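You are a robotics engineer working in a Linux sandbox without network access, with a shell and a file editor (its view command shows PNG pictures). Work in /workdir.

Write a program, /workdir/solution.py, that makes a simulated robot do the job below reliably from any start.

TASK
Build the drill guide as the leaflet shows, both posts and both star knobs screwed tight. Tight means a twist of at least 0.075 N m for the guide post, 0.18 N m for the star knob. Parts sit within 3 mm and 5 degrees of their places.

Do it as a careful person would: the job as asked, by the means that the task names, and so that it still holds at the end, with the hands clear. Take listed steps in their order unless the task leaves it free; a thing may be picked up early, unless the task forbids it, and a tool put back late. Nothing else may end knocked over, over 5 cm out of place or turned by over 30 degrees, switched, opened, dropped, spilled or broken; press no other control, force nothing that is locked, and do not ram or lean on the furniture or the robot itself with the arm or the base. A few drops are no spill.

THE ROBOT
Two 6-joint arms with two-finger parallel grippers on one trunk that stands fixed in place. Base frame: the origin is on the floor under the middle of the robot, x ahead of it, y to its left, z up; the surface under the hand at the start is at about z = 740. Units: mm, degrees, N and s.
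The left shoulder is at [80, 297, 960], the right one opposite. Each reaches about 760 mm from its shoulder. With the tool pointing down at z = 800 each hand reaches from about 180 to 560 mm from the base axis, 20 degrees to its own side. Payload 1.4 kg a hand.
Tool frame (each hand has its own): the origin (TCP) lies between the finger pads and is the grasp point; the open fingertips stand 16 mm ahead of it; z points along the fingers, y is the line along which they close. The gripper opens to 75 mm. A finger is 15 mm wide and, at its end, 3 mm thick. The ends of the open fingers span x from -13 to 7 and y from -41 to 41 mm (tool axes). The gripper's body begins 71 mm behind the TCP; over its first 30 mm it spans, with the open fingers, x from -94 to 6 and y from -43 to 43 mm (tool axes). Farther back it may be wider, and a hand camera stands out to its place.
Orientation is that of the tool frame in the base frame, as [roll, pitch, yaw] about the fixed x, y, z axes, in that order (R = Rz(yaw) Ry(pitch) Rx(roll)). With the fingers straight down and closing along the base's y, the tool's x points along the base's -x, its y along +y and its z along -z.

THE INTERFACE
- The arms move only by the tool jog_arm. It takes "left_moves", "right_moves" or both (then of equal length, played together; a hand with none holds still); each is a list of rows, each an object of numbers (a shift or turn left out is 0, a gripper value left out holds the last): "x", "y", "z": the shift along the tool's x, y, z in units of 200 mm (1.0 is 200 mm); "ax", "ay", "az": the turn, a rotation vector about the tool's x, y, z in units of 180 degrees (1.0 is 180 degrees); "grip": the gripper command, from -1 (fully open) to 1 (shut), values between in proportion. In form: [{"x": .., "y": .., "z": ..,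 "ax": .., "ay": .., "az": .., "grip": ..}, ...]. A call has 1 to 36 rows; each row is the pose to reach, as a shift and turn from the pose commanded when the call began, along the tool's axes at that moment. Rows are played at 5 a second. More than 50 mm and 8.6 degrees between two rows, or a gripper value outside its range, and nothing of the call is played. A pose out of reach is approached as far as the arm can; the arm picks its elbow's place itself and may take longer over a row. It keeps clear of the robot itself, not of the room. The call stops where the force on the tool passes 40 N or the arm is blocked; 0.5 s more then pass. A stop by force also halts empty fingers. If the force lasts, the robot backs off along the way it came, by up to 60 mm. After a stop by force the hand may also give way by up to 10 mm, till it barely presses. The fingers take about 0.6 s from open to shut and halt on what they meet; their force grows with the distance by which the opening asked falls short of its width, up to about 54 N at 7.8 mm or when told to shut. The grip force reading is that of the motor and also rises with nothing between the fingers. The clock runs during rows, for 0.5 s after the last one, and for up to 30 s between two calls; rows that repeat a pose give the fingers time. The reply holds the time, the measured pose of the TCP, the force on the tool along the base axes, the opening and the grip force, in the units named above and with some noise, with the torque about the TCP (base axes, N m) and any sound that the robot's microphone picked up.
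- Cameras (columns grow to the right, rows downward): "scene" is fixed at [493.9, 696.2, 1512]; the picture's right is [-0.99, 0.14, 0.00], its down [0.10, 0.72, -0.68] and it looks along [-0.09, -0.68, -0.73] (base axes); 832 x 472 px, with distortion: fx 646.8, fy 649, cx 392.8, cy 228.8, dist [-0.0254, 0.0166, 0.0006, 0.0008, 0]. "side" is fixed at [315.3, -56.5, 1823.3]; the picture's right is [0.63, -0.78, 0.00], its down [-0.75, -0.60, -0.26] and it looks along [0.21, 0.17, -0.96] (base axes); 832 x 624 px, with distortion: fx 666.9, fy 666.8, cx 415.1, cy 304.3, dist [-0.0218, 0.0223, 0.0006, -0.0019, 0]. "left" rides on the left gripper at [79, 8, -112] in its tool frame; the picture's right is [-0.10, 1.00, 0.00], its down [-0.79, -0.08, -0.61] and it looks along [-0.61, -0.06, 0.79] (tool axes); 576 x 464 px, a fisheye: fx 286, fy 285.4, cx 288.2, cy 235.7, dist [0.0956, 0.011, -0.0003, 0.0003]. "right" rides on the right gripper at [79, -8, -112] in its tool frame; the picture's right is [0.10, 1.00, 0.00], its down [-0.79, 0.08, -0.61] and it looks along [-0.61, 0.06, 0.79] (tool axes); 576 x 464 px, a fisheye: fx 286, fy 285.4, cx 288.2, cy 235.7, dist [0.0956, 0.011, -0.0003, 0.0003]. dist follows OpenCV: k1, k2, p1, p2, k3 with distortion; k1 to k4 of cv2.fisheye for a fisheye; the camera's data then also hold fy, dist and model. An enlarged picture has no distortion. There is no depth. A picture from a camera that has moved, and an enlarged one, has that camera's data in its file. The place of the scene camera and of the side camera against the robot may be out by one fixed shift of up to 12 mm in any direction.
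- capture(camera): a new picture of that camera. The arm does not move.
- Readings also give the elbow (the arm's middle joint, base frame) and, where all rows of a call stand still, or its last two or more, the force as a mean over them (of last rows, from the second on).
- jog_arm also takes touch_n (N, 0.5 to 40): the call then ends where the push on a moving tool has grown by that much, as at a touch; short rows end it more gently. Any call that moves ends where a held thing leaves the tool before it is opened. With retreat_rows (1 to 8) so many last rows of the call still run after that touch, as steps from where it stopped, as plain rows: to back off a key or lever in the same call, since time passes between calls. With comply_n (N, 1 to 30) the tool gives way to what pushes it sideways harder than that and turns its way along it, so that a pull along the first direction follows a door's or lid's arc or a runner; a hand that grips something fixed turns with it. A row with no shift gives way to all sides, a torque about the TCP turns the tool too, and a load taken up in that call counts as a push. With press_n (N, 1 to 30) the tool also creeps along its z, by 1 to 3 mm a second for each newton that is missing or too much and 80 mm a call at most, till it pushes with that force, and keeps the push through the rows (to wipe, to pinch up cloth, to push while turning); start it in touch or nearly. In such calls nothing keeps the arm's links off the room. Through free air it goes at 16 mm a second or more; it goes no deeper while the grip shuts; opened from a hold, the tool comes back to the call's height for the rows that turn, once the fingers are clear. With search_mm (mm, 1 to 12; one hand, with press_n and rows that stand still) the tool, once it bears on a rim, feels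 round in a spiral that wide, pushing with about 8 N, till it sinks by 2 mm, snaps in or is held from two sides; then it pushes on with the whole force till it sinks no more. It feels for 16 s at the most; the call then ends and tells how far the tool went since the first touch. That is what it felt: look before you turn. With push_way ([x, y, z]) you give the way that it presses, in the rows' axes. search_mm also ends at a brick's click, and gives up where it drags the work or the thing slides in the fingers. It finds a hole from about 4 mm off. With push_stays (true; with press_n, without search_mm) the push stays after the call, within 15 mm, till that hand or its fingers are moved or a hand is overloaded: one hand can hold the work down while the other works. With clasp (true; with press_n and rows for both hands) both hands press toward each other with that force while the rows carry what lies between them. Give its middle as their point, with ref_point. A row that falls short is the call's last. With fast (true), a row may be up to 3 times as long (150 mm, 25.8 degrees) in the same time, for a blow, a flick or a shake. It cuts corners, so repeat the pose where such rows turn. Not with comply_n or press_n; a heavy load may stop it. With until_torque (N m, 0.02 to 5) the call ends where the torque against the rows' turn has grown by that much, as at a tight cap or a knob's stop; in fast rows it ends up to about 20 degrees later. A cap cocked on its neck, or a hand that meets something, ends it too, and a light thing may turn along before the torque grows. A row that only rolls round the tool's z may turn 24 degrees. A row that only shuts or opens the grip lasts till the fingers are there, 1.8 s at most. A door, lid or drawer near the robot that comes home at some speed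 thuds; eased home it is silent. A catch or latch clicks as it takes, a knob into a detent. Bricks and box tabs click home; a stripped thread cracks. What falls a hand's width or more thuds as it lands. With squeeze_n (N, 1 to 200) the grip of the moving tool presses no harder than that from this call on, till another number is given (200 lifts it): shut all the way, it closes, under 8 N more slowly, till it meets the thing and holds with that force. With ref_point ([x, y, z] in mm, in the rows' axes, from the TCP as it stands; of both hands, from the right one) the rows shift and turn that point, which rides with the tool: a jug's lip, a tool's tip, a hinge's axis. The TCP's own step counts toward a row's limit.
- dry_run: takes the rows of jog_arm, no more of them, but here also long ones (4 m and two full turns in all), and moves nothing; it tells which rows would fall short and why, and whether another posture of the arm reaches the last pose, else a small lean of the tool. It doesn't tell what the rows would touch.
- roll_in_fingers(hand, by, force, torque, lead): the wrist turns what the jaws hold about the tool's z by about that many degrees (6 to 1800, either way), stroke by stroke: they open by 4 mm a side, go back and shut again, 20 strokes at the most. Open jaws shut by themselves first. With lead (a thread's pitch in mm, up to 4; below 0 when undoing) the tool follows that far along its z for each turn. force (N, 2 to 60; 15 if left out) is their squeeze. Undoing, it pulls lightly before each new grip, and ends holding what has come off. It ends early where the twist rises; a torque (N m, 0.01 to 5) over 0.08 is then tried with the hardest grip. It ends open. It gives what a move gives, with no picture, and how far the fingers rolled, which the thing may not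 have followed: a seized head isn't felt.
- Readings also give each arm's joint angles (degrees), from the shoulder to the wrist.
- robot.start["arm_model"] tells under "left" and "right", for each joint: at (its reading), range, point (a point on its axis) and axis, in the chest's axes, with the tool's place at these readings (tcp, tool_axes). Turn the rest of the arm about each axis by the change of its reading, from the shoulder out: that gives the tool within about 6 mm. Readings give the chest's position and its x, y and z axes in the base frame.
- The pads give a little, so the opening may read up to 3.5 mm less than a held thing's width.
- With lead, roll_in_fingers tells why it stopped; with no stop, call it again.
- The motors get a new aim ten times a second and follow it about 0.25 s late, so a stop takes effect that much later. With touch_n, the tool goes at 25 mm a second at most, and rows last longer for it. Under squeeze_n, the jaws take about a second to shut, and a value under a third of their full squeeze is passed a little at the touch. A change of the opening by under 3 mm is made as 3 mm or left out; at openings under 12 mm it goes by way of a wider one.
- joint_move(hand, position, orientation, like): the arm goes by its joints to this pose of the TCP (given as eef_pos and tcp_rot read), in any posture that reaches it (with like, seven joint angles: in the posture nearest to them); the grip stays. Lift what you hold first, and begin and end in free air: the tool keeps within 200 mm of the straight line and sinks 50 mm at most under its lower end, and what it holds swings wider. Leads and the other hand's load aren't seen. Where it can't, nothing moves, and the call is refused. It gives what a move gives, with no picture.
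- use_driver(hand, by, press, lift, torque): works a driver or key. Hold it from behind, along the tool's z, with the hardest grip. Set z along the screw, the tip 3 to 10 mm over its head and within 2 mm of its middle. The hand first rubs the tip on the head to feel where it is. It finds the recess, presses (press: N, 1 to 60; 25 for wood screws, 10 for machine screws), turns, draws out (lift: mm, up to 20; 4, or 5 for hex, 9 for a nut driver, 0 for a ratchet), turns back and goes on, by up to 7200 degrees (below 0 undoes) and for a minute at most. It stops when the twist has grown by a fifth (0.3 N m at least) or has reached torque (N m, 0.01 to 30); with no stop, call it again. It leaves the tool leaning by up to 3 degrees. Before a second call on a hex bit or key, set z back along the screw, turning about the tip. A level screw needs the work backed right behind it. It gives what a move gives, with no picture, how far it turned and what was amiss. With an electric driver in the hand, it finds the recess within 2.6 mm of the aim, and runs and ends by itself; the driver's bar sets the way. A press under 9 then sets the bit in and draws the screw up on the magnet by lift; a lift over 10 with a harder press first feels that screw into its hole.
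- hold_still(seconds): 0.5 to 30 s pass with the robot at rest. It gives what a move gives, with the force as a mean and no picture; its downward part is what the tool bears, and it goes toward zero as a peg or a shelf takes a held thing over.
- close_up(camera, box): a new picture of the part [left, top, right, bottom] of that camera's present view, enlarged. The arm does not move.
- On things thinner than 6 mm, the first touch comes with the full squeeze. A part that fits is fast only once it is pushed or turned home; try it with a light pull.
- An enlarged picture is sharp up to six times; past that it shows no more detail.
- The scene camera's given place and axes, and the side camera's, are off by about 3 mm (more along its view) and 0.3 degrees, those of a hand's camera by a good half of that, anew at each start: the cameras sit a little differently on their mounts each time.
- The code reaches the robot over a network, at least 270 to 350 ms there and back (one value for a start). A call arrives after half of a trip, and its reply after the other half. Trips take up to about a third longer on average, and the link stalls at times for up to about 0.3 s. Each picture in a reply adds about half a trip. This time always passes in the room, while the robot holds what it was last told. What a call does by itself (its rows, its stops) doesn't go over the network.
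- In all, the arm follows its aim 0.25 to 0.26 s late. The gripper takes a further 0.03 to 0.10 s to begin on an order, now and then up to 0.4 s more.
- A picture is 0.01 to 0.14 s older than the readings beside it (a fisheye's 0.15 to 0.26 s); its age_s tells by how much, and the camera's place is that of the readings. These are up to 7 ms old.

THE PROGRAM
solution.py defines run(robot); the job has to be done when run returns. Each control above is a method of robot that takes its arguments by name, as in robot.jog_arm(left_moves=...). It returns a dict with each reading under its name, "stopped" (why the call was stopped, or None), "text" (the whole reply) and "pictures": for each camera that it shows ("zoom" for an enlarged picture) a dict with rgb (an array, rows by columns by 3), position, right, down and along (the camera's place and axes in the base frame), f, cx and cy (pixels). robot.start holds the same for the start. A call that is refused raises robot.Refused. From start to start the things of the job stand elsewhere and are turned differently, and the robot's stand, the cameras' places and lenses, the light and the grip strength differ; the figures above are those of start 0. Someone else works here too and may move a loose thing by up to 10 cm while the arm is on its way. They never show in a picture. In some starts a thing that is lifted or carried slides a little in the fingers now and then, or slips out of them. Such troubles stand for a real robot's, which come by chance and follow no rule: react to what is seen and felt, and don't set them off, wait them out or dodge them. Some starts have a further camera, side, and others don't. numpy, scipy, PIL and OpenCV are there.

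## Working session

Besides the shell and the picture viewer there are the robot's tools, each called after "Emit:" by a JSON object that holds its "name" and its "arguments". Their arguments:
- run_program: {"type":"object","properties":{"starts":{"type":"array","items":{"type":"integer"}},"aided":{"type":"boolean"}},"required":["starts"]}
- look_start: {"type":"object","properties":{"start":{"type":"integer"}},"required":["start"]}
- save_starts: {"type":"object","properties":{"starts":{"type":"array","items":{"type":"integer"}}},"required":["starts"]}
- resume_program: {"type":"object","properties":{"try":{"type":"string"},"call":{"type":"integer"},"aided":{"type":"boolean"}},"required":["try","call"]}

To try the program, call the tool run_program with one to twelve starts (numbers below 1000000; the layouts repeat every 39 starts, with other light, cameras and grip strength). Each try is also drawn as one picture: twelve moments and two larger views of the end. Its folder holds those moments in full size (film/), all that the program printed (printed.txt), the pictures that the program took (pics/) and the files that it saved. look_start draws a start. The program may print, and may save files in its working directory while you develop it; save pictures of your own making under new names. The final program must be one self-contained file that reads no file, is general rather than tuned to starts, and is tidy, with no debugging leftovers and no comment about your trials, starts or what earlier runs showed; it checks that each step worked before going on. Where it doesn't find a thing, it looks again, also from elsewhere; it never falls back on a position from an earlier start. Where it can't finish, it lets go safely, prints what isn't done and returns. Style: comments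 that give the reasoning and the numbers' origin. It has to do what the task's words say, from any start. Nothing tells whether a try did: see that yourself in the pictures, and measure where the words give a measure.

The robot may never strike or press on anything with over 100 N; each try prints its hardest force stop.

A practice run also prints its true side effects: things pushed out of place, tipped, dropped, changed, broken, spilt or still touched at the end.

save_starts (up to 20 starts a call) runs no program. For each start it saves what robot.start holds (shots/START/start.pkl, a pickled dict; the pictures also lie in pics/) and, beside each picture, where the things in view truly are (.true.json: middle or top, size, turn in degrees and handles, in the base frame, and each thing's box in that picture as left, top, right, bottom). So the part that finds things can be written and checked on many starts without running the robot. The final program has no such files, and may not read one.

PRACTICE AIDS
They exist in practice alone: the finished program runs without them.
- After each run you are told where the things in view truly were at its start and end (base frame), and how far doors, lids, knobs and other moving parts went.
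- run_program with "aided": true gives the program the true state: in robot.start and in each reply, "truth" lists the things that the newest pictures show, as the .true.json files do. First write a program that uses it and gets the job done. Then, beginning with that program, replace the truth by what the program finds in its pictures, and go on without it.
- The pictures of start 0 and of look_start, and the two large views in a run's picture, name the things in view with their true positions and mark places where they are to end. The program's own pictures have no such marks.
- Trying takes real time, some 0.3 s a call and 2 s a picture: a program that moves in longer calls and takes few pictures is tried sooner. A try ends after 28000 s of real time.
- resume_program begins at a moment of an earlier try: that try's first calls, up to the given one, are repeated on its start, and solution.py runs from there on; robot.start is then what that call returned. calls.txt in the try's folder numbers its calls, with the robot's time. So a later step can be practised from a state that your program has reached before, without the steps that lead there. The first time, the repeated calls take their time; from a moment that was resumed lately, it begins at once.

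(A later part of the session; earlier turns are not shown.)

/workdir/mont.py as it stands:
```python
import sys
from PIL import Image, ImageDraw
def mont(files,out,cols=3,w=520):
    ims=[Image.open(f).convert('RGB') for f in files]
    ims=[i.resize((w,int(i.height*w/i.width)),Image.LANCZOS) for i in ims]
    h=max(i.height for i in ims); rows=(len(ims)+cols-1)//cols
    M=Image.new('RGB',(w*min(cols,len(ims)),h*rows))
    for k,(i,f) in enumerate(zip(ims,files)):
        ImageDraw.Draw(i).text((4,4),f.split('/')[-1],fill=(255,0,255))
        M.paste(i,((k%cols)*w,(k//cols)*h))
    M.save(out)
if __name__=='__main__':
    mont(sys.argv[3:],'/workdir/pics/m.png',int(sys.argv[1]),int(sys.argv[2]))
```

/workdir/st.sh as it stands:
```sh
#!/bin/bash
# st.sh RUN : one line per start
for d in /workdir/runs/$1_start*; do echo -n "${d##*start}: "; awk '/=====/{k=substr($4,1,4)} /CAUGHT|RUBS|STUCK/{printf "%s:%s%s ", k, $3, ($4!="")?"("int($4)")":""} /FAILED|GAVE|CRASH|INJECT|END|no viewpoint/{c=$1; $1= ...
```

Emit:
{"name": "run_program", "arguments": {"starts": [4,8,10,11,12,13,28,15,17,20], "aided": true}}

```text
start 4: the program ran to its end; ended at 1901 s after 1073 calls; force stops 0; side effects: none; picture: runs/030_start4/film.png
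truly, at the start (base frame, mm): drill guide base middle [502.0, 37.0, 753.0], turned -110.0 degrees; centre insert middle [556.0, 183.0, 752.0], turned -76.0 degrees; drill bush middle [680.0, 116.0, 770.0], turned -106.0 degrees; spring seat middle [472.0, 260.0, 747.0], turned -76.0 degrees; return spring middle [397.0, 219.0, 767.0], turned -61.0 degrees; spring seat middle [505.0, 337.0, 747.0], turned -55.0 degrees; return spring middle [588.0, 292.0, 767.0], turned -63.0 degrees; chuck carriage middle [677.0, -186.0, 806.0], turned -88.0 degrees; top yoke middle [402.0, -175.0, 748.0], turned -71.0 degrees; guide post middle [714.0, 237.0, 836.0], turned -16.0 degrees; star knob middle [556.0, -267.0, 750.0], turned 10.0 degrees; guide post middle [696.0, 174.0, 836.0], turned -16.0 degrees; star knob middle [509.0, -367.0, 750.0], turned 20.0 degrees
truly, at the end (base frame, mm): drill guide base middle [370.0, 26.0, 753.0], turned -92.0 degrees; centre insert middle [371.0, 25.0, 757.0], turned -92.0 degrees; drill bush middle [372.0, 25.0, 765.0], turned -149.0 degrees; spring seat middle [368.0, -34.0, 773.0], turned -94.0 degrees; return spring middle [373.0, 86.0, 807.0], turned -55.0 degrees; spring seat middle [373.0, 85.0, 773.0], turned -72.0 degrees; return spring middle [369.0, -34.0, 807.0], turned -79.0 degrees; chuck carriage middle [371.0, 25.0, 839.0], turned -92.0 degrees; top yoke middle [370.0, 25.0, 914.0], turned -92.0 degrees; guide post middle [373.0, 85.0, 843.0], turned -43.0 degrees; star knob middle [373.0, 85.0, 932.0], turned 43.0 degrees; guide post middle [368.0, -34.0, 843.0], turned -14.0 degrees; star knob middle [368.0, -34.0, 932.0], turned 25.0 degrees
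Trying again: the base slipped out of the fingers
Trying again: things have moved round the insert
Trying again: the post would not go in
Trying again: the post would not go in
Trying again: the post would not go in
Trying again: the post would not go in

start 8: the program ran to its end; ended at 836 s after 468 calls; force stops 0; side effects: none; picture: runs/030_start8/film.png
truly, at the start (base frame, mm): drill guide base middle [430.0, 38.0, 753.0], turned -97.0 degrees; centre insert middle [379.0, 177.0, 752.0], turned -84.0 degrees; drill bush middle [622.0, 200.0, 770.0], turned -71.0 degrees; spring seat middle [440.0, 162.0, 747.0], turned -93.0 degrees; return spring middle [397.0, 234.0, 767.0], turned -119.0 degrees; spring seat middle [456.0, 310.0, 747.0], turned -59.0 degrees; return spring middle [353.0, 271.0, 767.0], turned -77.0 degrees; chuck carriage middle [618.0, -122.0, 806.0], turned -80.0 degrees; top yoke middle [332.0, -173.0, 748.0], turned -81.0 degrees; guide post middle [582.0, 319.0, 836.0], turned 19.0 degrees; star knob middle [406.0, -284.0, 750.0], turned -9.0 degrees; guide post middle [603.0, 257.0, 836.0], turned 19.0 degrees; star knob middle [609.0, -262.0, 750.0], turned 1.0 degrees; carriage rest middle [618.0, -122.0, 776.0], turned -80.0 degrees; post rack middle [603.0, 257.0, 757.0], turned -71.0 degrees
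truly, at the end (base frame, mm): drill guide base middle [362.0, 21.0, 753.0], turned -88.0 degrees; centre insert middle [363.0, 21.0, 757.0], turned -68.0 degrees; drill bush middle [363.0, 21.0, 765.0], turned -118.0 degrees; spring seat middle [361.0, 81.0, 773.0], turned -99.0 degrees; return spring middle [403.0, 232.0, 767.0], turned -133.0 degrees; spring seat middle [365.0, -38.0, 773.0], turned -98.0 degrees; return spring middle [366.0, -39.0, 807.0], turned -105.0 degrees; chuck carriage middle [618.0, -122.0, 806.0], turned -80.0 degrees; top yoke middle [332.0, -173.0, 748.0], turned -81.0 degrees; guide post middle [360.0, 81.0, 843.0], turned -18.0 degrees; star knob middle [406.0, -284.0, 750.0], turned -9.0 degrees; guide post middle [365.0, -39.0, 843.0], turned -28.0 degrees; star knob middle [609.0, -262.0, 750.0], turned 1.0 degrees; post rack middle [603.0, 257.0, 757.0], turned -71.0 degrees
Trying again: the spring would not go in
Trying again: the spring can't be made out in the fingers
Trying again: the spring can't be made out in the fingers
Trying again: the spring can't be made out in the fingers
Trying again: the spring can't be made out in the fingers
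Trying again: the spring can't be made out in the fingers
Trying again: the spring can't be made out in the fingers

start 10: the program ran to its end; ended at 881 s after 483 calls; force stops 0; side effects: none; picture: runs/030_start10/film.png
truly, at the start (base frame, mm): drill guide base middle [428.0, -5.0, 753.0], turned -96.0 degrees; centre insert middle [350.0, 141.0, 752.0], turned -63.0 degrees; drill bush middle [587.0, 21.0, 770.0], turned -85.0 degrees; spring seat middle [416.0, 205.0, 747.0], turned -65.0 degrees; return spring middle [474.0, 133.0, 767.0], turned -97.0 degrees; spring seat middle [482.0, 245.0, 747.0], turned -76.0 degrees; return spring middle [411.0, 271.0, 767.0], turned -72.0 degrees; chuck carriage middle [577.0, -250.0, 806.0], turned -89.0 degrees; top yoke middle [383.0, -259.0, 748.0], turned -84.0 degrees; guide post middle [575.0, 145.0, 836.0], turned 5.0 degrees; star knob middle [464.0, -254.0, 750.0], turned -28.0 degrees; guide post middle [581.0, 81.0, 836.0], turned 5.0 degrees; star knob middle [475.0, -395.0, 750.0], turned -36.0 degrees; post rack middle [581.0, 81.0, 757.0], turned -85.0 degrees; carriage rest middle [577.0, -250.0, 776.0], turned -89.0 degrees
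truly, at the end (base frame, mm): drill guide base middle [351.0, 2.0, 753.0], turned -89.0 degrees; centre insert middle [351.0, 2.0, 757.0], turned -56.0 degrees; drill bush middle [352.0, 2.0, 765.0], turned -103.0 degrees; spring seat middle [352.0, -58.0, 773.0], turned -99.0 degrees; return spring middle [351.0, -58.0, 807.0], turned -119.0 degrees; spring seat middle [351.0, 62.0, 773.0], turned -93.0 degrees; return spring middle [349.0, 63.0, 807.0], turned -87.0 degrees; chuck carriage middle [504.0, -73.0, 758.0], turned -85.0 degrees; top yoke middle [383.0, -259.0, 748.0], turned -84.0 degrees; guide post middle [352.0, -58.0, 843.0], turned -30.0 degrees; star knob middle [464.0, -254.0, 750.0], turned -28.0 degrees; guide post middle [350.0, 62.0, 843.0], turned 0.0 degrees; star knob middle [475.0, -395.0, 750.0], turned -36.0 degrees; carriage rest middle [573.0, -250.0, 776.0], turned -88.0 degrees
Trying again: the carriage slipped out of the fingers
Trying again: the carriage can't be brought to its place from where it seems to be
Trying again: the carriage can't be brought to its place from where it seems to be
Trying again: the carriage can't be brought to its place from where it seems to be
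Trying again: the carriage can't be brought to its place from where it seems to be
Trying again: the carriage can't be brought to its place from where it seems to be
Trying again: the carriage can't be brought to its place from where it seems to be

start 11: the program ran to its end; ended at 855 s after 497 calls; force stops 0; side effects: none; picture: runs/030_start11/film.png
truly, at the start (base frame, mm): drill guide base middle [425.0, -22.0, 753.0], turned -114.0 degrees; centre insert middle [421.0, 146.0, 752.0], turned -103.0 degrees; drill bush middle [592.0, 154.0, 770.0], turned -81.0 degrees; spring seat middle [480.0, 143.0, 747.0], turned -91.0 degrees; return spring middle [386.0, 207.0, 767.0], turned -78.0 degrees; spring seat middle [464.0, 262.0, 747.0], turned -69.0 degrees; return spring middle [361.0, 247.0, 767.0], turned -69.0 degrees; chuck carriage middle [635.0, -117.0, 806.0], turned -119.0 degrees; top yoke middle [383.0, -255.0, 748.0], turned -71.0 degrees; guide post middle [571.0, 277.0, 836.0], turned 9.0 degrees; star knob middle [394.0, -370.0, 750.0], turned 34.0 degrees; guide post middle [582.0, 213.0, 836.0], turned 9.0 degrees; star knob middle [474.0, -259.0, 750.0], turned 12.0 degrees; post rack middle [582.0, 213.0, 757.0], turned -81.0 degrees; carriage rest middle [635.0, -117.0, 776.0], turned -119.0 degrees
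truly, at the end (base frame, mm): drill guide base middle [354.0, 3.0, 753.0], turned -89.0 degrees; centre insert middle [354.0, 3.0, 757.0], turned -101.0 degrees; drill bush middle [354.0, 3.0, 765.0], turned -140.0 degrees; spring seat middle [355.0, -57.0, 773.0], turned -89.0 degrees; return spring middle [356.0, -56.0, 807.0], turned -105.0 degrees; spring seat middle [352.0, 63.0, 773.0], turned -100.0 degrees; return spring middle [352.0, 63.0, 807.0], turned -76.0 degrees; chuck carriage middle [713.0, -166.0, 758.0], turned -120.0 degrees; top yoke middle [383.0, -255.0, 748.0], turned -71.0 degrees; guide post middle [355.0, -57.0, 843.0], turned -40.0 degrees; star knob middle [394.0, -370.0, 750.0], turned 34.0 degrees; guide post middle [352.0, 63.0, 843.0], turned -9.0 degrees; star knob middle [474.0, -259.0, 750.0], turned 12.0 degrees; post rack middle [582.0, 213.0, 757.0], turned -81.0 degrees
Trying again: the carriage is no longer where it was
Trying again: the carriage can't be brought to its place from where it seems to be
Trying again: the carriage can't be brought to its place from where it seems to be
Trying again: the carriage can't be brought to its place from where it seems to be
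Trying again: the carriage can't be brought to its place from where it seems to be
Trying again: the carriage can't be brought to its place from where it seems to be
Trying again: the carriage can't be brought to its place from where it seems to be

start 12: the program ran to its end; ended at 1574 s after 767 calls; force stops 0; side effects: none; picture: runs/030_start12/film.png
truly, at the start (base frame, mm): drill guide base middle [475.0, -98.0, 753.0], turned -103.0 degrees; centre insert middle [412.0, 107.0, 752.0], turned -103.0 degrees; drill bush middle [632.0, 111.0, 770.0], turned -116.0 degrees; spring seat middle [503.0, 163.0, 747.0], turned -59.0 degrees; return spring middle [472.0, 84.0, 767.0], turned -90.0 degrees; spring seat middle [550.0, 176.0, 747.0], turned -99.0 degrees; return spring middle [479.0, 230.0, 767.0], turned -98.0 degrees; chuck carriage middle [685.0, -187.0, 806.0], turned -53.0 degrees; top yoke middle [483.0, -292.0, 748.0], turned -96.0 degrees; guide post middle [687.0, 224.0, 836.0], turned -26.0 degrees; star knob middle [587.0, -340.0, 750.0], turned -32.0 degrees; guide post middle [659.0, 165.0, 836.0], turned -26.0 degrees; star knob middle [538.0, -414.0, 750.0], turned -13.0 degrees
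truly, at the end (base frame, mm): drill guide base middle [337.0, -30.0, 753.0], turned -91.0 degrees; centre insert middle [337.0, -30.0, 757.0], turned -103.0 degrees; drill bush middle [338.0, -30.0, 765.0], turned -141.0 degrees; spring seat middle [338.0, 30.0, 773.0], turned -65.0 degrees; return spring middle [334.0, -90.0, 807.0], turned -115.0 degrees; spring seat middle [336.0, -90.0, 773.0], turned -129.0 degrees; return spring middle [339.0, 30.0, 807.0], turned -114.0 degrees; chuck carriage middle [336.0, -30.0, 839.0], turned -91.0 degrees; top yoke middle [337.0, -31.0, 914.0], turned -91.0 degrees; guide post middle [338.0, 30.0, 843.0], turned -61.0 degrees; star knob middle [336.0, -90.0, 932.0], turned -37.0 degrees; guide post middle [336.0, -90.0, 843.0], turned -51.0 degrees; star knob middle [338.0, 30.0, 932.0], turned 42.0 degrees

start 13: the program ran to its end; ended at 488 s after 282 calls; force stops 7, the hardest at 45 N; side effects: none; picture: runs/030_start13/film.png
truly, at the start (base frame, mm): drill guide base middle [408.0, -42.0, 753.0], turned -83.0 degrees; centre insert middle [440.0, 120.0, 752.0], turned -77.0 degrees; drill bush middle [591.0, 106.0, 770.0], turned -109.0 degrees; spring seat middle [374.0, 80.0, 747.0], turned -81.0 degrees; return spring middle [512.0, 80.0, 767.0], turned -78.0 degrees; spring seat middle [482.0, 308.0, 747.0], turned -81.0 degrees; return spring middle [395.0, 236.0, 767.0], turned -55.0 degrees; chuck carriage middle [577.0, -185.0, 806.0], turned -102.0 degrees; top yoke middle [429.0, -236.0, 748.0], turned -70.0 degrees; guide post middle [632.0, 224.0, 836.0], turned -19.0 degrees; star knob middle [550.0, -391.0, 750.0], turned 29.0 degrees; guide post middle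 [611.0, 163.0, 836.0], turned -19.0 degrees; star knob middle [416.0, -401.0, 750.0], turned -14.0 degrees; carriage rest middle [577.0, -185.0, 776.0], turned -102.0 degrees
truly, at the end (base frame, mm): drill guide base middle [365.0, -47.0, 753.0], turned -90.0 degrees; centre insert middle [366.0, -47.0, 757.0], turned -70.0 degrees; drill bush middle [366.0, -48.0, 765.0], turned -141.0 degrees; spring seat middle [374.0, 80.0, 747.0], turned -81.0 degrees; return spring middle [512.0, 80.0, 767.0], turned -78.0 degrees; spring seat middle [482.0, 308.0, 747.0], turned -81.0 degrees; return spring middle [395.0, 236.0, 767.0], turned -55.0 degrees; chuck carriage middle [577.0, -185.0, 806.0], turned -102.0 degrees; top yoke middle [429.0, -236.0, 748.0], turned -70.0 degrees; guide post middle [371.0, 158.0, 746.0], turned -52.0 degrees; star knob middle [550.0, -391.0, 750.0], turned 29.0 degrees; guide post middle [365.0, -107.0, 843.0], turned -50.0 degrees; star knob middle [416.0, -401.0, 750.0], turned -14.0 degrees; carriage rest middle [577.0, -185.0, 776.0], turned -102.0 degrees; post rack middle [611.0, 163.0, 757.0], turned -109.0 degrees
Trying again: the post slipped out of the fingers
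Trying again: the post is no longer where it was
Trying again: the left hand met something
Trying again: the left hand met something
Trying again: the left hand met something
Trying again: the left hand met something
Trying again: the left hand met something
Trying again: the left hand met something

start 28: the program ran to its end; ended at 1586 s after 809 calls; force stops 0; side effects: none; picture: runs/030_start28/film.png
truly, at the start (base frame, mm): drill guide base middle [453.0, -64.0, 753.0], turned -99.0 degrees; centre insert middle [532.0, 70.0, 752.0], turned -80.0 degrees; drill bush middle [698.0, 77.0, 770.0], turned -56.0 degrees; spring seat middle [549.0, 166.0, 747.0], turned -96.0 degrees; return spring middle [490.0, 163.0, 767.0], turned -127.0 degrees; spring seat middle [433.0, 258.0, 747.0], turned -96.0 degrees; return spring middle [476.0, 109.0, 767.0], turned -84.0 degrees; chuck carriage middle [695.0, -230.0, 806.0], turned -72.0 degrees; top yoke middle [446.0, -253.0, 748.0], turned -93.0 degrees; guide post middle [628.0, 180.0, 836.0], turned 34.0 degrees; star knob middle [369.0, -381.0, 750.0], turned 1.0 degrees; guide post middle [665.0, 127.0, 836.0], turned 34.0 degrees; star knob middle [562.0, -314.0, 750.0], turned -5.0 degrees
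truly, at the end (base frame, mm): drill guide base middle [360.0, -6.0, 753.0], turned -91.0 degrees; centre insert middle [361.0, -7.0, 757.0], turned -85.0 degrees; drill bush middle [361.0, -7.0, 765.0], turned -122.0 degrees; spring seat middle [360.0, 54.0, 773.0], turned -147.0 degrees; return spring middle [361.0, 53.0, 807.0], turned -127.0 degrees; spring seat middle [360.0, -66.0, 773.0], turned -127.0 degrees; return spring middle [359.0, -67.0, 807.0], turned -102.0 degrees; chuck carriage middle [360.0, -6.0, 839.0], turned -90.0 degrees; top yoke middle [360.0, -7.0, 914.0], turned -91.0 degrees; guide post middle [359.0, -66.0, 843.0], turned 9.0 degrees; star knob middle [359.0, -66.0, 932.0], turned 27.0 degrees; guide post middle [361.0, 53.0, 843.0], turned 20.0 degrees; star knob middle [361.0, 53.0, 932.0], turned 43.0 degrees
Trying again: things have moved round the knob

start 15: the program ran to its end; ended at 855 s after 425 calls; force stops 1, the hardest at 52 N; side effects: none; picture: runs/030_start15/film.png
truly, at the start (base frame, mm): drill guide base middle [413.0, -14.0, 753.0], turned -62.0 degrees; centre insert middle [470.0, 136.0, 752.0], turned -92.0 degrees; drill bush middle [591.0, 130.0, 770.0], turned -86.0 degrees; spring seat middle [435.0, 232.0, 747.0], turned -100.0 degrees; return spring middle [318.0, 186.0, 767.0], turned -79.0 degrees; spring seat middle [504.0, 259.0, 747.0], turned -91.0 degrees; return spring middle [302.0, 268.0, 767.0], turned -119.0 degrees; chuck carriage middle [608.0, -161.0, 806.0], turned -76.0 degrees; top yoke middle [430.0, -225.0, 748.0], turned -105.0 degrees; guide post middle [582.0, 254.0, 836.0], turned 4.0 degrees; star knob middle [402.0, -364.0, 750.0],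 turned 37.0 degrees; guide post middle [586.0, 190.0, 836.0], turned 4.0 degrees; star knob middle [514.0, -409.0, 750.0], turned 36.0 degrees; carriage rest middle [608.0, -161.0, 776.0], turned -76.0 degrees; post rack middle [587.0, 190.0, 757.0], turned -86.0 degrees
truly, at the end (base frame, mm): drill guide base middle [365.0, -2.0, 753.0], turned -89.0 degrees; centre insert middle [365.0, -2.0, 757.0], turned -82.0 degrees; drill bush middle [365.0, -2.0, 765.0], turned -140.0 degrees; spring seat middle [365.0, -61.0, 773.0], turned -132.0 degrees; return spring middle [318.0, 186.0, 767.0], turned -79.0 degrees; spring seat middle [292.0, -35.0, 752.0], turned 83.0 degrees; return spring middle [302.0, 268.0, 767.0], turned -119.0 degrees; chuck carriage middle [608.0, -161.0, 806.0], turned -76.0 degrees; top yoke middle [430.0, -225.0, 748.0], turned -105.0 degrees; guide post middle [365.0, -62.0, 843.0], turned -40.0 degrees; star knob middle [402.0, -364.0, 750.0], turned 37.0 degrees; guide post middle [364.0, 58.0, 843.0], turned -9.0 degrees; star knob middle [514.0, -409.0, 750.0], turned 36.0 degrees; post rack middle [587.0, 190.0, 757.0], turned -86.0 degrees
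Trying again: the right hand met something
Trying again: the seat was dropped
Trying again: the seat can't be brought to its place from where it seems to be
Trying again: the seat can't be brought to its place from where it seems to be
Trying again: the seat can't be brought to its place from where it seems to be
Trying again: the seat can't be brought to its place from where it seems to be
Trying again: the seat can't be brought to its place from where it seems to be
Trying again: the seat can't be brought to its place from where it seems to be
Trying again: the seat can't be brought to its place from where it seems to be

start 17: the program ran to its end; ended at 590 s after 428 calls; force stops 0; side effects: none; picture: runs/030_start17/film.png
truly, at the start (base frame, mm): drill guide base middle [413.0, -12.0, 753.0], turned -99.0 degrees; centre insert middle [556.0, 14.0, 752.0], turned -74.0 degrees; drill bush middle [667.0, 129.0, 770.0], turned -83.0 degrees; spring seat middle [449.0, 220.0, 747.0], turned -106.0 degrees; return spring middle [544.0, 133.0, 767.0], turned -74.0 degrees; spring seat middle [556.0, 183.0, 747.0], turned -57.0 degrees; return spring middle [317.0, 238.0, 767.0], turned -107.0 degrees; chuck carriage middle [559.0, -245.0, 806.0], turned -90.0 degrees; top yoke middle [433.0, -201.0, 748.0], turned -71.0 degrees; guide post middle [652.0, 253.0, 836.0], turned 7.0 degrees; star knob middle [313.0, -355.0, 750.0], turned 3.0 degrees; guide post middle [660.0, 189.0, 836.0], turned 7.0 degrees; star knob middle [444.0, -400.0, 750.0], turned 18.0 degrees; carriage rest middle [559.0, -245.0, 776.0], turned -90.0 degrees
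truly, at the end (base frame, mm): drill guide base middle [319.0, -1.0, 753.0], turned -89.0 degrees; centre insert middle [319.0, 0.0, 757.0], turned -68.0 degrees; drill bush middle [667.0, 129.0, 770.0], turned -83.0 degrees; spring seat middle [449.0, 220.0, 747.0], turned -106.0 degrees; return spring middle [544.0, 133.0, 767.0], turned -74.0 degrees; spring seat middle [556.0, 183.0, 747.0], turned -57.0 degrees; return spring middle [317.0, 238.0, 767.0], turned -107.0 degrees; chuck carriage middle [559.0, -245.0, 806.0], turned -90.0 degrees; top yoke middle [433.0, -201.0, 748.0], turned -71.0 degrees; guide post middle [652.0, 253.0, 836.0], turned 7.0 degrees; star knob middle [313.0, -355.0, 750.0], turned 3.0 degrees; guide post middle [660.0, 189.0, 836.0], turned 7.0 degrees; star knob middle [444.0, -400.0, 750.0], turned 18.0 degrees; carriage rest middle [559.0, -245.0, 776.0], turned -90.0 degrees
Trying again: the insert was dropped
Trying again: the insert is no longer where it was
Trying again: the bush is no longer where it was
Trying again: the bush can't be brought to its place from where it seems to be
Trying again: the bush did not come between the fingers
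Trying again: the bush can't be brought to its place from where it seems to be
Trying again: the bush can't be brought to its place from where it seems to be
Trying again: the bush can't be brought to its place from where it seems to be
Trying again: the bush can't be brought to its place from where it seems to be

start 20: the program ran to its end; ended at 259 s after 194 calls; force stops 0; side effects: none; picture: runs/030_start20/film.png
truly, at the start (base frame, mm): drill guide base middle [435.0, -35.0, 753.0], turned -116.0 degrees; centre insert middle [433.0, 145.0, 752.0], turned -74.0 degrees; drill bush middle [642.0, 174.0, 770.0], turned -63.0 degrees; spring seat middle [501.0, 211.0, 747.0], turned -83.0 degrees; return spring middle [408.0, 221.0, 767.0], turned -114.0 degrees; spring seat middle [491.0, 302.0, 747.0], turned -92.0 degrees; return spring middle [439.0, 263.0, 767.0], turned -84.0 degrees; chuck carriage middle [665.0, -181.0, 806.0], turned -85.0 degrees; top yoke middle [365.0, -252.0, 748.0], turned -59.0 degrees; guide post middle [585.0, 285.0, 836.0], turned 27.0 degrees; star knob middle [503.0, -271.0, 750.0], turned -1.0 degrees; guide post middle [615.0, 227.0, 836.0], turned 27.0 degrees; star knob middle [540.0, -341.0, 750.0], turned -6.0 degrees; post rack middle [615.0, 227.0, 757.0], turned -63.0 degrees; carriage rest middle [665.0, -181.0, 776.0], turned -85.0 degrees
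truly, at the end (base frame, mm): drill guide base middle [350.0, 3.0, 753.0], turned -90.0 degrees; centre insert middle [351.0, 2.0, 757.0], turned -78.0 degrees; drill bush middle [351.0, 2.0, 765.0], turned -129.0 degrees; spring seat middle [501.0, 211.0, 747.0], turned -83.0 degrees; return spring middle [408.0, 221.0, 767.0], turned -114.0 degrees; spring seat middle [491.0, 302.0, 747.0], turned -92.0 degrees; return spring middle [439.0, 263.0, 767.0], turned -84.0 degrees; chuck carriage middle [665.0, -181.0, 806.0], turned -85.0 degrees; top yoke middle [365.0, -252.0, 748.0], turned -59.0 degrees; guide post middle [526.0, -139.0, 746.0], turned 136.0 degrees; star knob middle [503.0, -271.0, 750.0], turned -1.0 degrees; guide post middle [621.0, 243.0, 836.0], turned 31.0 degrees; star knob middle [540.0, -341.0, 750.0], turned -6.0 degrees; post rack middle [618.0, 233.0, 757.0], turned -60.0 degrees
Trying again: things have moved round the bush
Trying again: the post was dropped
Trying again: the post can't be brought to its place from where it seems to be
Trying again: the post can't be brought to its place from where it seems to be
Trying again: the post can't be brought to its place from where it seems to be
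Trying again: the post can't be brought to its place from where it seems to be
Trying again: the post can't be brought to its place from where it seems to be
Trying again: the post can't be brought to its place from where it seems to be
```

```bash
cd /workdir; ./st.sh 030 260; for s in 4 10 13; do echo "== $s"; grep -B7 -m1 "slipped" runs/030_start$s/log.txt | grep -v "fit " | sed -E 's/ +/ /g' | cut -c1-190; done; echo == 11; grep -E "TRUTH moved carriage|carriage believed" runs/030_start11/log.txt | sed -E 's/ +/ /g' | cut -c1-150 | head -5
```

```text
10: [457 carriage slipped out of fingers] [464 carriage can't be brought to its place from whe] [467 carriage can't be brought to its place from whe] [470 carriage can't be brought to its place from whe] [473 carriage can't be brought to its place from whe] [476 c
11: [474 carriage is no longer where it was] [484 carriage can't be brought to its place from whe] [486 carriage can't be brought to its place from whe] [488 carriage can't be brought to its place from whe] [490 carriage can't be brought to its place from whe] [49
12: [767 END 12 real 2239 cpu 97 rss 236] knob
13: [115 post slipped out of fingers] [222 post is no longer where it was] [236 left hand met something] [245 left hand met something] [253 left hand met something] [259 left hand met something] [267 left hand met something] [273 left hand met something] [281 left
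15: [267 right hand met something] [339 INJECT drop seat [325.32 -11.59 961.69]] [341 seat was dropped] [380 seat can't be brought to its place from where i] [386 seat can't be brought to its place from where i] [392 seat can't be brought to its place from where i
17: [93 INJECT drop insert [457.1 -15.45 799.59]] [95 insert was dropped] [106 insert is no longer where it was] [162 bush is no longer where it was] [214 bush can't be brought to its place from where i] [279 bush did not come between fingers] [330 bush can't be b
20: [79 INJECT shift rack bush 50 [616.26 272.74 757.06] [85 things have moved round bush] [132 INJECT drop post [446.87 24.91 888.39]] [134 post was dropped] [171 post can't be brought to its place from where i] [182 post can't be brought to its place from where 
28: [668 things have moved round knob] [809 END 12 real 2257 cpu 90 rss 237] knob
4: [53 base slipped out of fingers] [87 things have moved round insert] post:STUCK(14) post:STUCK(14) post:STUCK(12) post:STUCK(13) post:STUCK(15) [255 post would not go in] post:STUCK(15) [276 post would not go in] post:STUCK(13) post:STUCK(15) [310 post would n
8: spri:STUCK(151) [444 spring would not go in] [446 spring can't be made out in fingers] [448 spring can't be made out in fingers] [450 spring can't be made out in fingers] [452 spring can't be made out in fingers] [454 spring can't be made out in fingers] [456 
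== 4
 49 58 at grasp [ 1.48 -1.32 -0.19 -0.02 -0.44 0.16] [ 2.6 -0.7 9.8]
 50 60 closed 56.1 59.9 [-0.69 0.49 8.69]
 52 62 lifted 56.1 [ 0.37 0.16 -7.39] [ 2.15 -0.27 -0.48 0.46 0.01 0.23]
 52 62 base believed [490.54 38.26 781.97] foot 769.0 lean 3.0 true [493. 45. 780.] [762. 798.] 3 -110.0
 52 62 travel left 1 6 [358.59 21.3 799.57] 18
 53 64 STOP jog_arm stopped in row 5 (left hand): the held thing left the tool; the commanded pose is now the measured one
 53 64 FAILED the base slipped out of the fingers
== 10
455 816 TRUTH moved rest [ 573. -250. 776.] tilt 0 yaw -88.0
456 816 lifted 9.2 [ 2.91 0.27 -5.3 ] [ 0.89 -0.11 0.46 0.02 0.03 -0.02]
456 816 carriage believed [ 573.95 -260.11 843.17] foot 791.2 lean 1.6 true [ 569. -251. 842.] [789. 895.] 2 -89.0
456 816 travel right 2 14 [ 356.02 -3.83 1012.77] 18
457 820 STOP jog_arm stopped in row 11 (right hand): the held thing left the tool; the commanded pose is now the measured one
457 820 TEXT heard: thud
457 820 FAILED the carriage slipped out of the fingers
== 13
112 162 closed 11.1 44.2 [-2.79 0.38 0.29]
114 164 lifted 11.1 [ 1.87 -0.43 -1.37] [ 1.91 -0.12 -2.34 -0.07 1.14 0.05]
114 164 post believed [623.08 236.02 879.21] foot 788.8 lean 2.1 true [631. 225. 877.] [787. 968.] 2 -19.0
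114 164 travel left 2 15 [356.09 -94.48 911.32] 18
115 168 STOP jog_arm stopped in row 8 (left hand): the held thing left the tool; the commanded pose is now the measured one
115 168 TEXT heard: thud
115 168 FAILED the post slipped out of the fingers
== 11
 5 2 carriage believed [ 634.91 -127.45 805.99] foot 754.0 lean 0.0 true [ 635. -117. 806.] [754. 858.] 0 -119.0
462 798 carriage believed [ 638.85 -122.61 805.42] foot 753.4 lean 0.0 true [ 635. -117. 806.] [754. 858.] 0 -119.0
465 802 carriage believed [ 628.84 -125.31 838.83] foot 786.9 lean 2.1 true [ 625. -120. 837.] [782. 892.] 3 -128.0
472 816 TRUTH moved carriage [ 639. -116. 816.] tilt 11 yaw -119.0
473 818 TRUTH moved carriage [ 714. -165. 758.] tilt 90 yaw -120.0
```

```bash
cd /workdir; awk '$1>=446 && $1<=475' runs/030_start11/log.txt | grep -v -E "fit .* (base|post|seat|insert|bush|rack|knob|yoke|spring) |try " | sed -E 's/ +/ /g' | cut -c1-150; python3 mont.py 3 400 runs/030_start11/ov/046[1-9]* runs/030_start11/ov/047[0-4]*
```

```text
446 770 step 6 0.45 6.49
447 771 step 3.8 0.77 3.25
447 771 hover [ -0.56 -0.52 128.85] [-0.14 -0.07 -0.13] F [ 0.1 0.6 -0.5] gap 18.6
448 776 lower 60 [ 1. 0. -51.2 -0.19 -0.47 0.14] [ 0.5 -0.29 1.78]
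449 779 lower 28.24 [ 0.3 0. -20.4 -0.35 -0.37 -0.04] [ 0.48 -0.61 2.88]
449 779 down [-0.58 -3.2 57.39] [-1.09 0.17 -0.11] F [ 0.48 -0.61 2.88] gap 18.6
449 779 passed
450 780 TRUTH moved spring [352. 63. 807.] tilt 0 yaw -76.0
453 782 released [1.52 0. 0. ] [ 0.5 -0.03 0.23] [352, 63] z780 t0 y-76
453 782 ===== carriage
453 782 plan carriage right -11.75 (320, 36, None)
453 782 travel left 2 12 [ 330. 400. 1030.] 18
454 788 travel right 1 11 [ 631.85 -123.83 908.9 ] 18
456 791 fit right carriage sup 0.79 n 369 sur 1.0 col 0.79 True
457 791 fit right carriage sup 0.79 n 643 sur 1.7 col 0.79 True
459 794 fit right carriage sup 0.77 n 756 sur 2.6 col 0.77 True
462 798 fit right carriage sup 0.78 n 700 sur 0.9 col 0.76 True
462 798 carriage believed [ 638.85 -122.61 805.42] foot 753.4 lean 0.0 true [ 635. -117. 806.] [754. 858.] 0 -119.0
462 798 at grasp [ 0.15 -0.04 -0.24 -0. 0.09 -0.12] [4.2 2.2 1. ]
463 800 closed 9.9 50.1 [5.22 1.54 0.66]
464 802 TRUTH moved rest [ 629. -121. 776.] tilt 0 yaw -122.0
465 802 fit right carriage sup 0.28 n 645 sur 0.7 col 0.72 False
465 802 fit right carriage sup 0.34 n 622 sur 1.1 col 0.79 DOUBT4False
465 802 fit right carriage sup 0.70 n 587 sur 0.9 col 0.82 DOUBT12ok
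465 802 lifted 9.3 [ 0.65 0.48 -6.2 ] [-2.32 -0.67 -0.76 5.79 -0.22 7.3 ]
465 802 carriage believed [ 628.84 -125.31 838.83] foot 786.9 lean 2.1 true [ 625. -120. 837.] [782. 892.] 3 -128.0
465 802 travel right 1 1 [ 631.71 -126.9 888.95] 18
467 805 fit right carriage sup 0.73 n 568 sur 0.1 col 0.80 True
470 812 lower 41.71 [ 3.4 1.8 -22. 0.22 -0.9 0.12] [2.07 0.68 0.73]
471 814 lower 19.71 [ 0.1 0.2 -0.1 0.1 -0.17 0. ] [3.16 0.83 4.43]
472 816 TRUTH moved carriage [ 639. -116. 816.] tilt 11 yaw -119.0
473 818 TRUTH moved carriage [ 714. -165. 758.] tilt 90 yaw -120.0
474 818 fit right carriage sup 0.16 n 592 sur 1.5 col 0.07 False
474 818 fit right carriage sup 0.17 n 535 sur 1.6 col 0.05 DOUBT8False
474 818 FAILED the carriage is no longer where it was
474 818 travel right 1 8 [ 450. -200. 1030.] 18
```

View /workdir/pics/m.png

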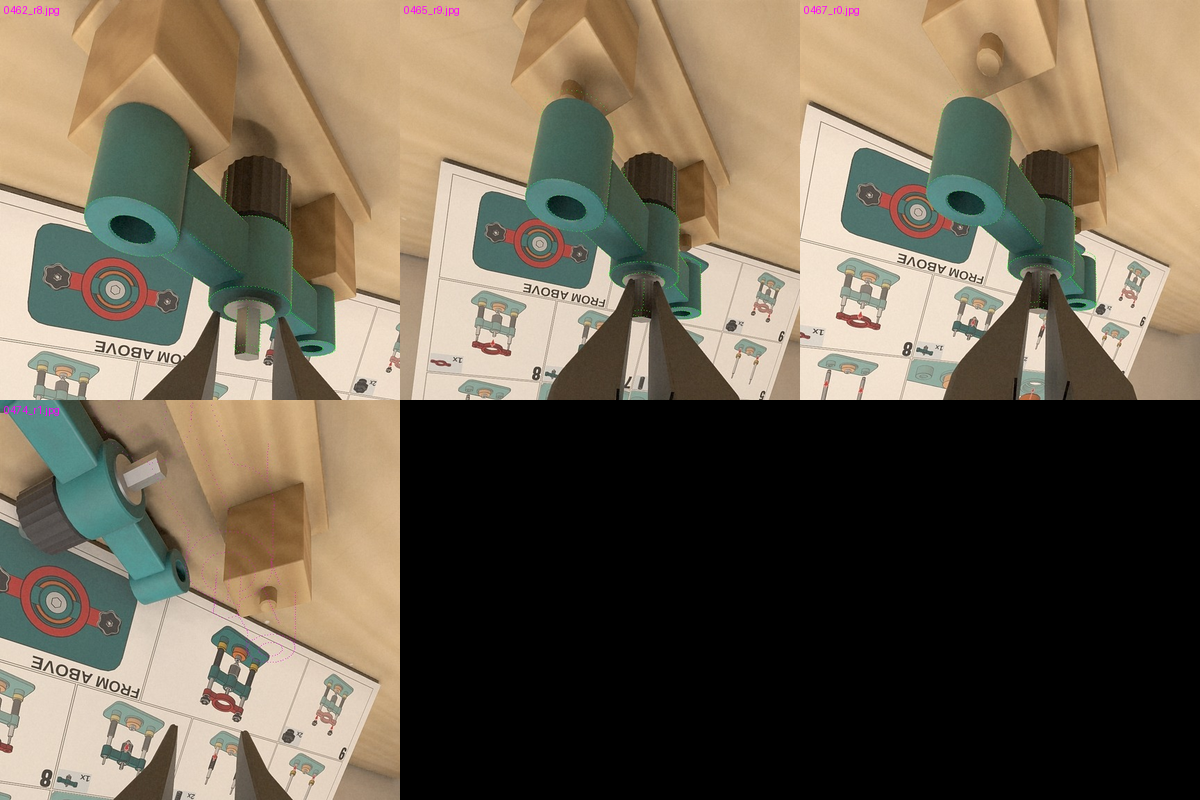

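```bash
cd /workdir; cat > lv.sh <<'E'
#!/bin/bash
# lv.sh RUNDIR from to keep-regex [width]
awk -v a=$2 -v b=$3 '$1>=a && $1<=b' /workdir/runs/$1/log.txt | grep -E "$4" | sed -E 's/np.float64//g; s/ +/ /g; s/\[ /[/g; s/ \]/]/g; s/^ //' | cut -c1-${5:-140}
E
chmod +x lv.sh; ./lv.sh 030_start8 424 448 "spring|seen|hover|down|STUCK|FAILED|lower|checked|post"; python3 mont.py 4 330 $(ls runs/030_start8/ov/* | awk -F'ov/' '{n=substr($2,1,4)+0; if (n>=427 && n<=448) print}' | tail -8)
```

```text
426 771 fit left spring sup 0.72 n 50 sur 1.8 col 1.00 True
426 771 spring believed [394.02 236.29 808.49] foot 781.0 lean 1.7 true [399. 235. 810.] [782. 838.] 0 -119.0
428 775 fit left spring sup 0.79 n 49 sur 0.9 col 1.00 True
429 775 fit left post sup 0.76 n 94 sur 0.7 col 1.00 True
429 775 fit left post sup 0.77 n 171 sur 0.8 col 1.00 True
429 775 fit left spring sup 0.84 n 47 sur 0.8 col 1.00 True
431 780 fit right post sup 0.70 n 135 sur 0.8 col 1.00 True
431 780 fit right post sup 0.77 n 180 sur 0.6 col 1.00 True
431 780 fit right spring sup 0.34 n 41 sur 2.5 col 1.00 False
431 780 fit right spring sup 0.33 n 46 sur 0.6 col 1.00 DOUBT4False
431 780 fit right spring sup 0.59 n 37 sur 2.5 col 1.00 DOUBT12ok
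437 789 fit left post sup 0.57 n 255 sur 1.2 col 1.00 True
438 789 fit right post sup 0.56 n 232 sur 4.4 col 1.00 True
438 789 fit right spring sup 0.64 n 27 sur 1.3 col 1.00 True
438 789 seen [1.39 1.39 159.81] [0.29 -0.42 0.07] F [-0.9 0.7 -1.4] gap 18.4
440 793 hover [0.22 0.83 155.99] [0.43 -0.15 -0.13] F [-1. 1. 0.5] gap 18.4
441 795 lower 16.42 [4. -3.4 -6.2 -0.87 -1.09 0.1] [-1.64 1.02 5.35]
441 795 down [-0.6 -4.7 149.95] [-0.96 0.09 -0.01] F [-1.64 1.02 5.35] gap 18.4
442 795 fit left post sup 0.73 n 93 sur 0.4 col 1.00 True
442 795 fit left post sup 0.72 n 157 sur 2.3 col 1.00 True
442 795 fit left spring sup 0.40 n 27 sur 1.0 col 1.00 False
443 795 fit right post sup 0.68 n 147 sur 0.7 col 1.00 True
443 795 fit right post sup 0.73 n 187 sur 0.7 col 1.00 True
443 795 fit right spring sup 0.57 n 37 sur 0.4 col 1.00 True
443 795 checked [-0.85 -4.75 151.] [-1.02 -0.01 0.13] F [-1.64 1.02 5.35] gap 18.4
443 795 STUCK 151.0
444 798 FAILED the spring would not go in
446 800 fit left spring sup 0.48 n 29 sur 0.7 col 1.00 False
446 800 FAILED the spring can't be made out in the fingers
448 802 fit left spring sup 0.44 n 28 sur 0.8 col 1.00 False
448 802 FAILED the spring can't be made out in the fingers
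```

View /workdir/pics/m.png

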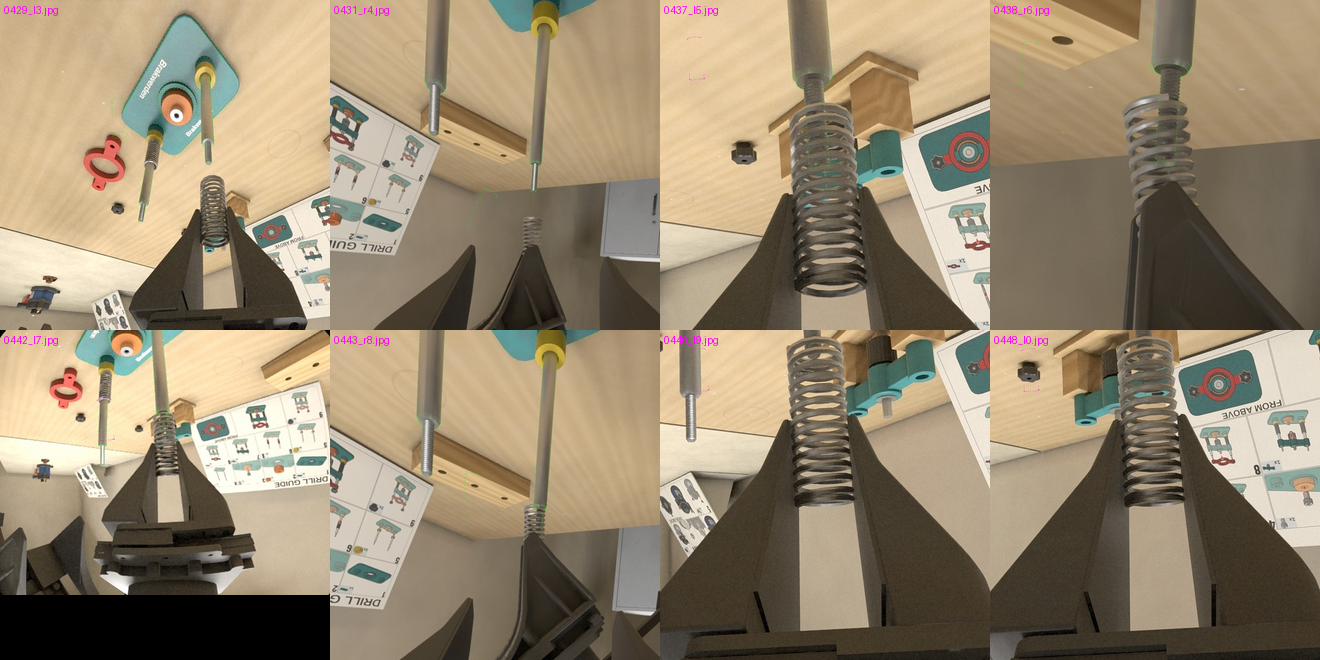

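```bash
cd /workdir; ./lv.sh 030_start4 150 262 "plan|lifted|seen|hover|down|STUCK|FAILED|checked|viewpoint|DOUBT.*ok|TRUTH" 120 | head -40; echo; ./lv.sh 030_start15 255 270 "plan|STOP|FAILED|sweep|stroke|travel|TRUTH|screwed|home" 170
```

```text
152 202 seen [-1.36 -0.3 27.56] [-0.29 0.14 0.67] F [2.2 -0.7 -2.8] gap 17.4
160 213 hover [-0.85 0.14 22.33] [-0.07 0.05 0.22] F [0.1 0.5 0.6] gap 17.4
161 216 down [-0.53 2.4 0.06] [0.67 0.02 0.07] F [-2.78 2.37 5.95] gap 17.4
163 216 checked [-0.66 0.55 0.31] [0.62 0.06 0.04] F [-2.78 2.37 5.95] gap 17.4
167 221 plan post left -13.07 (90, 52, None)
167 221 plan post left -13.41 (100, 52, None)
180 242 lifted 11.2 [-0.26 0.35 -3.21] [3.07 -0.61 -4.33 0.06 2.67 0.]
184 253 viewpoint 0.21 [6.09 -12.88 142.71 24.58 47.47 -58.77]
191 259 seen [-2.96 -0.84 22.31] [-0.25 0.03 0.67] F [0.2 0. 0.4] gap 11.2
193 263 hover [-0.38 -0.42 16.03] [-0.16 -0.02 0.26] F [-1.6 2.3 -0.1] gap 11.2
194 265 down [-0.01 8.09 13.3] [1.42 -0.11 0.17] F [-2.02 1.82 4.74] gap 11.2
196 265 checked [-0.4 0.87 14.77] [-2.67 -0.29 0.36] F [-2.02 1.82 4.74] gap 11.2
196 265 STUCK 14.77
203 273 seen [0.26 1.06 21.24] [0.11 -0.03 -0.22] F [-1.3 -0.1 -1.8] gap 11.2
205 277 hover [-0.26 0.72 17.47] [0.01 0.08 -0.04] F [-0.1 1.5 0.5] gap 11.2
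206 279 down [-0.53 9.04 11.74] [1.7 0.13 -0.08] F [-1.29 1.29 4.23] gap 11.2
208 279 checked [-0.15 0.86 14.04] [-2.72 -0.02 0.08] F [-1.29 1.29 4.23] gap 11.2
208 279 STUCK 14.04
213 284 seen [-1.28 -0.11 20.25] [-0.19 0.24 0.17] F [0.6 -1.3 -0.6] gap 11.2
221 296 hover [0.47 0.03 16.01] [-0.22 -0. -0.26] F [-1. 0.1 -0.5] gap 11.2
222 298 down [0.62 9.51 12.18] [1.94 -0.23 0.04] F [-1.82 1.66 4.77] gap 11.2
224 298 checked [-0.03 3.75 12.64] [-0.56 -0.5 0.29] F [-1.82 1.66 4.77] gap 11.2
224 298 STUCK 12.64
232 307 seen [-2.17 -3.31 21.89] [-1.77 0.32 0.] F [-1.3 0.5 -2.] gap 11.2
240 319 hover [-0.77 -0.32 15.88] [-0.12 0.14 0.11] F [-1.1 0.4 -0.1] gap 11.2
241 321 down [-0.97 9.2 11.57] [1.97 0.17 0.07] F [-1.73 1.35 4.03] gap 11.2
243 321 checked [0.73 2.08 13.45] [-1.93 0.1 0.1] F [-1.73 1.35 4.03] gap 11.2
243 321 STUCK 13.45
249 328 seen [-0.8 0.49 22.] [-0.66 0.23 0.14] F [1.1 -1.6 -0.7] gap 11.2
251 332 hover [-0.79 0.15 16.86] [0.13 0.2 0.06] F [0. 0.2 -0.4] gap 11.2
252 334 down [-1.84 11.39 13.43] [2.76 0.43 0.09] F [-1.55 1.42 3.56] gap 11.2
254 334 checked [-2.58 12.1 15.12] [2.81 0.39 0.37] F [-1.55 1.42 3.56] gap 11.2
254 334 STUCK 15.12
255 337 FAILED the post would not go in
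259 342 viewpoint 0.31 [17.01 -4.22 143.3 7.92 52.57 -46.9]

262 415 sweep right 10 130 160
262 415 travel left 2 13 [330. 400. 1030.] 18
263 420 travel right 2 18 [365.84 54.78 920.72] 18
264 427 travel left 1 13 [334.75 240.56 852.44] 18
267 435 STOP jog_arm stopped in row 2 (right hand): the force on the tool passed its limit at 52 N (the readings are from after the
267 435 FAILED the right hand met something
267 435 sweep right 10 130 160
267 435 travel left 1 13 [330. 400. 1030.] 18
268 442 travel right 2 15 [365.5 54.48 920.56] 18
269 449 travel left 1 13 [334.41 240.26 852.43] 18
```

```bash
cd /workdir; ./lv.sh 030_start17 93 170 "believed|plan|FAILED|TRUTH|released|====|fit left (bush|rack)" 130 | head -40; echo;  ./lv.sh 030_start13 115 237 "believed|FAILED|STOP|TRUTH|released|====|at grasp|closed|lifted" 150 | head -40
```

```text
94 111 TRUTH moved insert [416. -12. 752.] tilt 0 yaw -93.0
95 113 FAILED the insert was dropped
99 120 insert believed [454.2 -7.73 753.57] foot 741.6 lean 1.1 true [416. -12. 752.] [740. 764.] 0 -93.0
100 120 knob believed [482.74 -398.91 749.91] foot 740.0 lean 0.0 true [444. -400. 750.] [740. 760.] 0 18.0
102 120 spring believed [583.57 138.05 767.5] foot 740.0 lean 0.0 true [544. 133. 767.] [740. 795.] 0 -74.0
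102 120 plan insert right -0.8 (160, 10, None)
103 128 TRUTH moved insert [455. -57. 752.] tilt 0 yaw -93.0
104 128 TRUTH moved insert [478. -85. 752.] tilt 0 yaw -93.0
106 128 FAILED the insert is no longer where it was
109 133 insert believed [516.45 -83.06 752.01] foot 740.0 lean 0.0 true [478. -85. 752.] [740. 764.] 0 -93.0
109 133 plan insert right -0.76 (180, 10, None)
125 155 insert believed [516. -83.15 752.06] foot 740.1 lean 0.0 true [478. -85. 752.] [740. 764.] 0 -93.0
128 159 insert believed [515.65 -80.62 796.] foot 784.0 lean 0.9 true [478. -82. 795.] [783. 808.] 0 -93.0
157 196 released [1.65] [0.57 0.14 0.67] [319, 0] z745 t0 y-68
157 196 ===== bush
157 196 plan bush left -11.29 (50, 44, None)
160 206 fit left rack sup 0.47 n 191 sur 3.2 col 1.00 True
160 206 fit left bush sup 0.19 n 27 sur 3.2 col 1.00 False
162 206 fit left bush sup 0.25 n 64 sur 2.9 col 1.00 False
162 206 FAILED the bush is no longer where it was
164 212 fit left rack sup 0.72 n 97 sur 2.3 col 1.00 True
165 212 fit left bush sup 0.18 n 16 sur 0.5 col 1.00 False
165 212 fit left bush sup 0.22 n 16 sur 0.6 col 1.00 False
165 212 fit left bush sup 0.33 n 14 sur 1.3 col 1.00 True
165 212 fit left bush sup 0.37 n 14 sur 0.6 col 1.00 True
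165 212 fit left bush sup 0.34 n 16 sur 0.7 col 1.00 True
165 212 fit left bush sup 0.33 n 15 sur 0.8 col 1.00 True
165 212 fit left bush sup 0.29 n 16 sur 0.6 col 1.00 False
165 212 fit left bush sup 0.32 n 16 sur 1.7 col 1.00 True
165 212 fit left bush sup 0.32 n 13 sur 1.5 col 1.00 False
165 212 fit left bush sup 0.34 n 14 sur 1.3 col 1.00 True
165 212 fit left bush sup 0.15 n 14 sur 0.8 col 1.00 False
165 212 fit left bush sup 0.44 n 12 sur 1.2 col 1.00 False
165 212 fit left bush sup 0.20 n 15 sur 0.5 col 1.00 False
166 212 fit left bush sup 0.32 n 14 sur 0.7 col 1.00 True
166 212 fit left bush sup 0.36 n 16 sur 0.9 col 1.00 True
167 212 fit left bush sup 0.23 n 16 sur 1.2 col 1.00 False
167 212 fit left bush sup 0.22 n 16 sur 1.1 col 1.00 False
167 212 fit left bush sup 0.42 n 16 sur 1.6 col 1.00 True
167 212 fit left bush sup 0.38 n 14 sur 1.3 col 1.00 True

115 168 STOP jog_arm stopped in row 8 (left hand): the held thing left the tool; the commanded pose is now the measured one
115 168 FAILED the post slipped out of the fingers
123 176 post believed [524.18 737.91 746.37] foot 744.2 lean 88.6 true [611. 163. 836.] [746. 927.] 0 -19.0
131 189 post believed [361.2 168.59 747.68] foot 749.5 lean 91.2 true [371. 158. 746.] [738. 754.] 90 -52.0
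140 204 post believed [604.02 172.66 837.49] foot 747.0 lean 0.4 true [611. 163. 836.] [746. 927.] 0 -19.0
140 204 at grasp [-0.32 0.45 -2.2 0.02 -0.08 0.01] [7.4 -1.7 -0.2]
141 206 closed 11.5 45.5 [-0.22 -0.16 -0.18]
143 208 lifted 11.5 [3.11 -0.8 -1.8] [1.12 -0.28 -1.44 -0.02 1.17 0.04]
143 208 post believed [601.87 173.76 878.46] foot 788.0 lean 1.6 true [609. 164. 877.] [787. 968.] 1 -19.0
163 234 released [1.54] [0.33 5.43 0.35] [365, -107] z757 t0 y-50
195 341 TRUTH moved post [365. -107. 843.] tilt 0 yaw 74.0
200 355 STOP jog_arm stopped in row 17 (right hand): the torque grew by the amount asked; the commanded pose is now the measured on
205 364 STOP jog_arm stopped in row 3 (right hand): the torque grew by the amount asked; the commanded pose is now the measured one
218 385 ===== post
222 397 FAILED the post is no longer where it was
236 428 STOP jog_arm stopped in row 2 (left hand): the force on the tool passed its limit at 43 N (the readings are from after the 
236 428 FAILED the left hand met something
```

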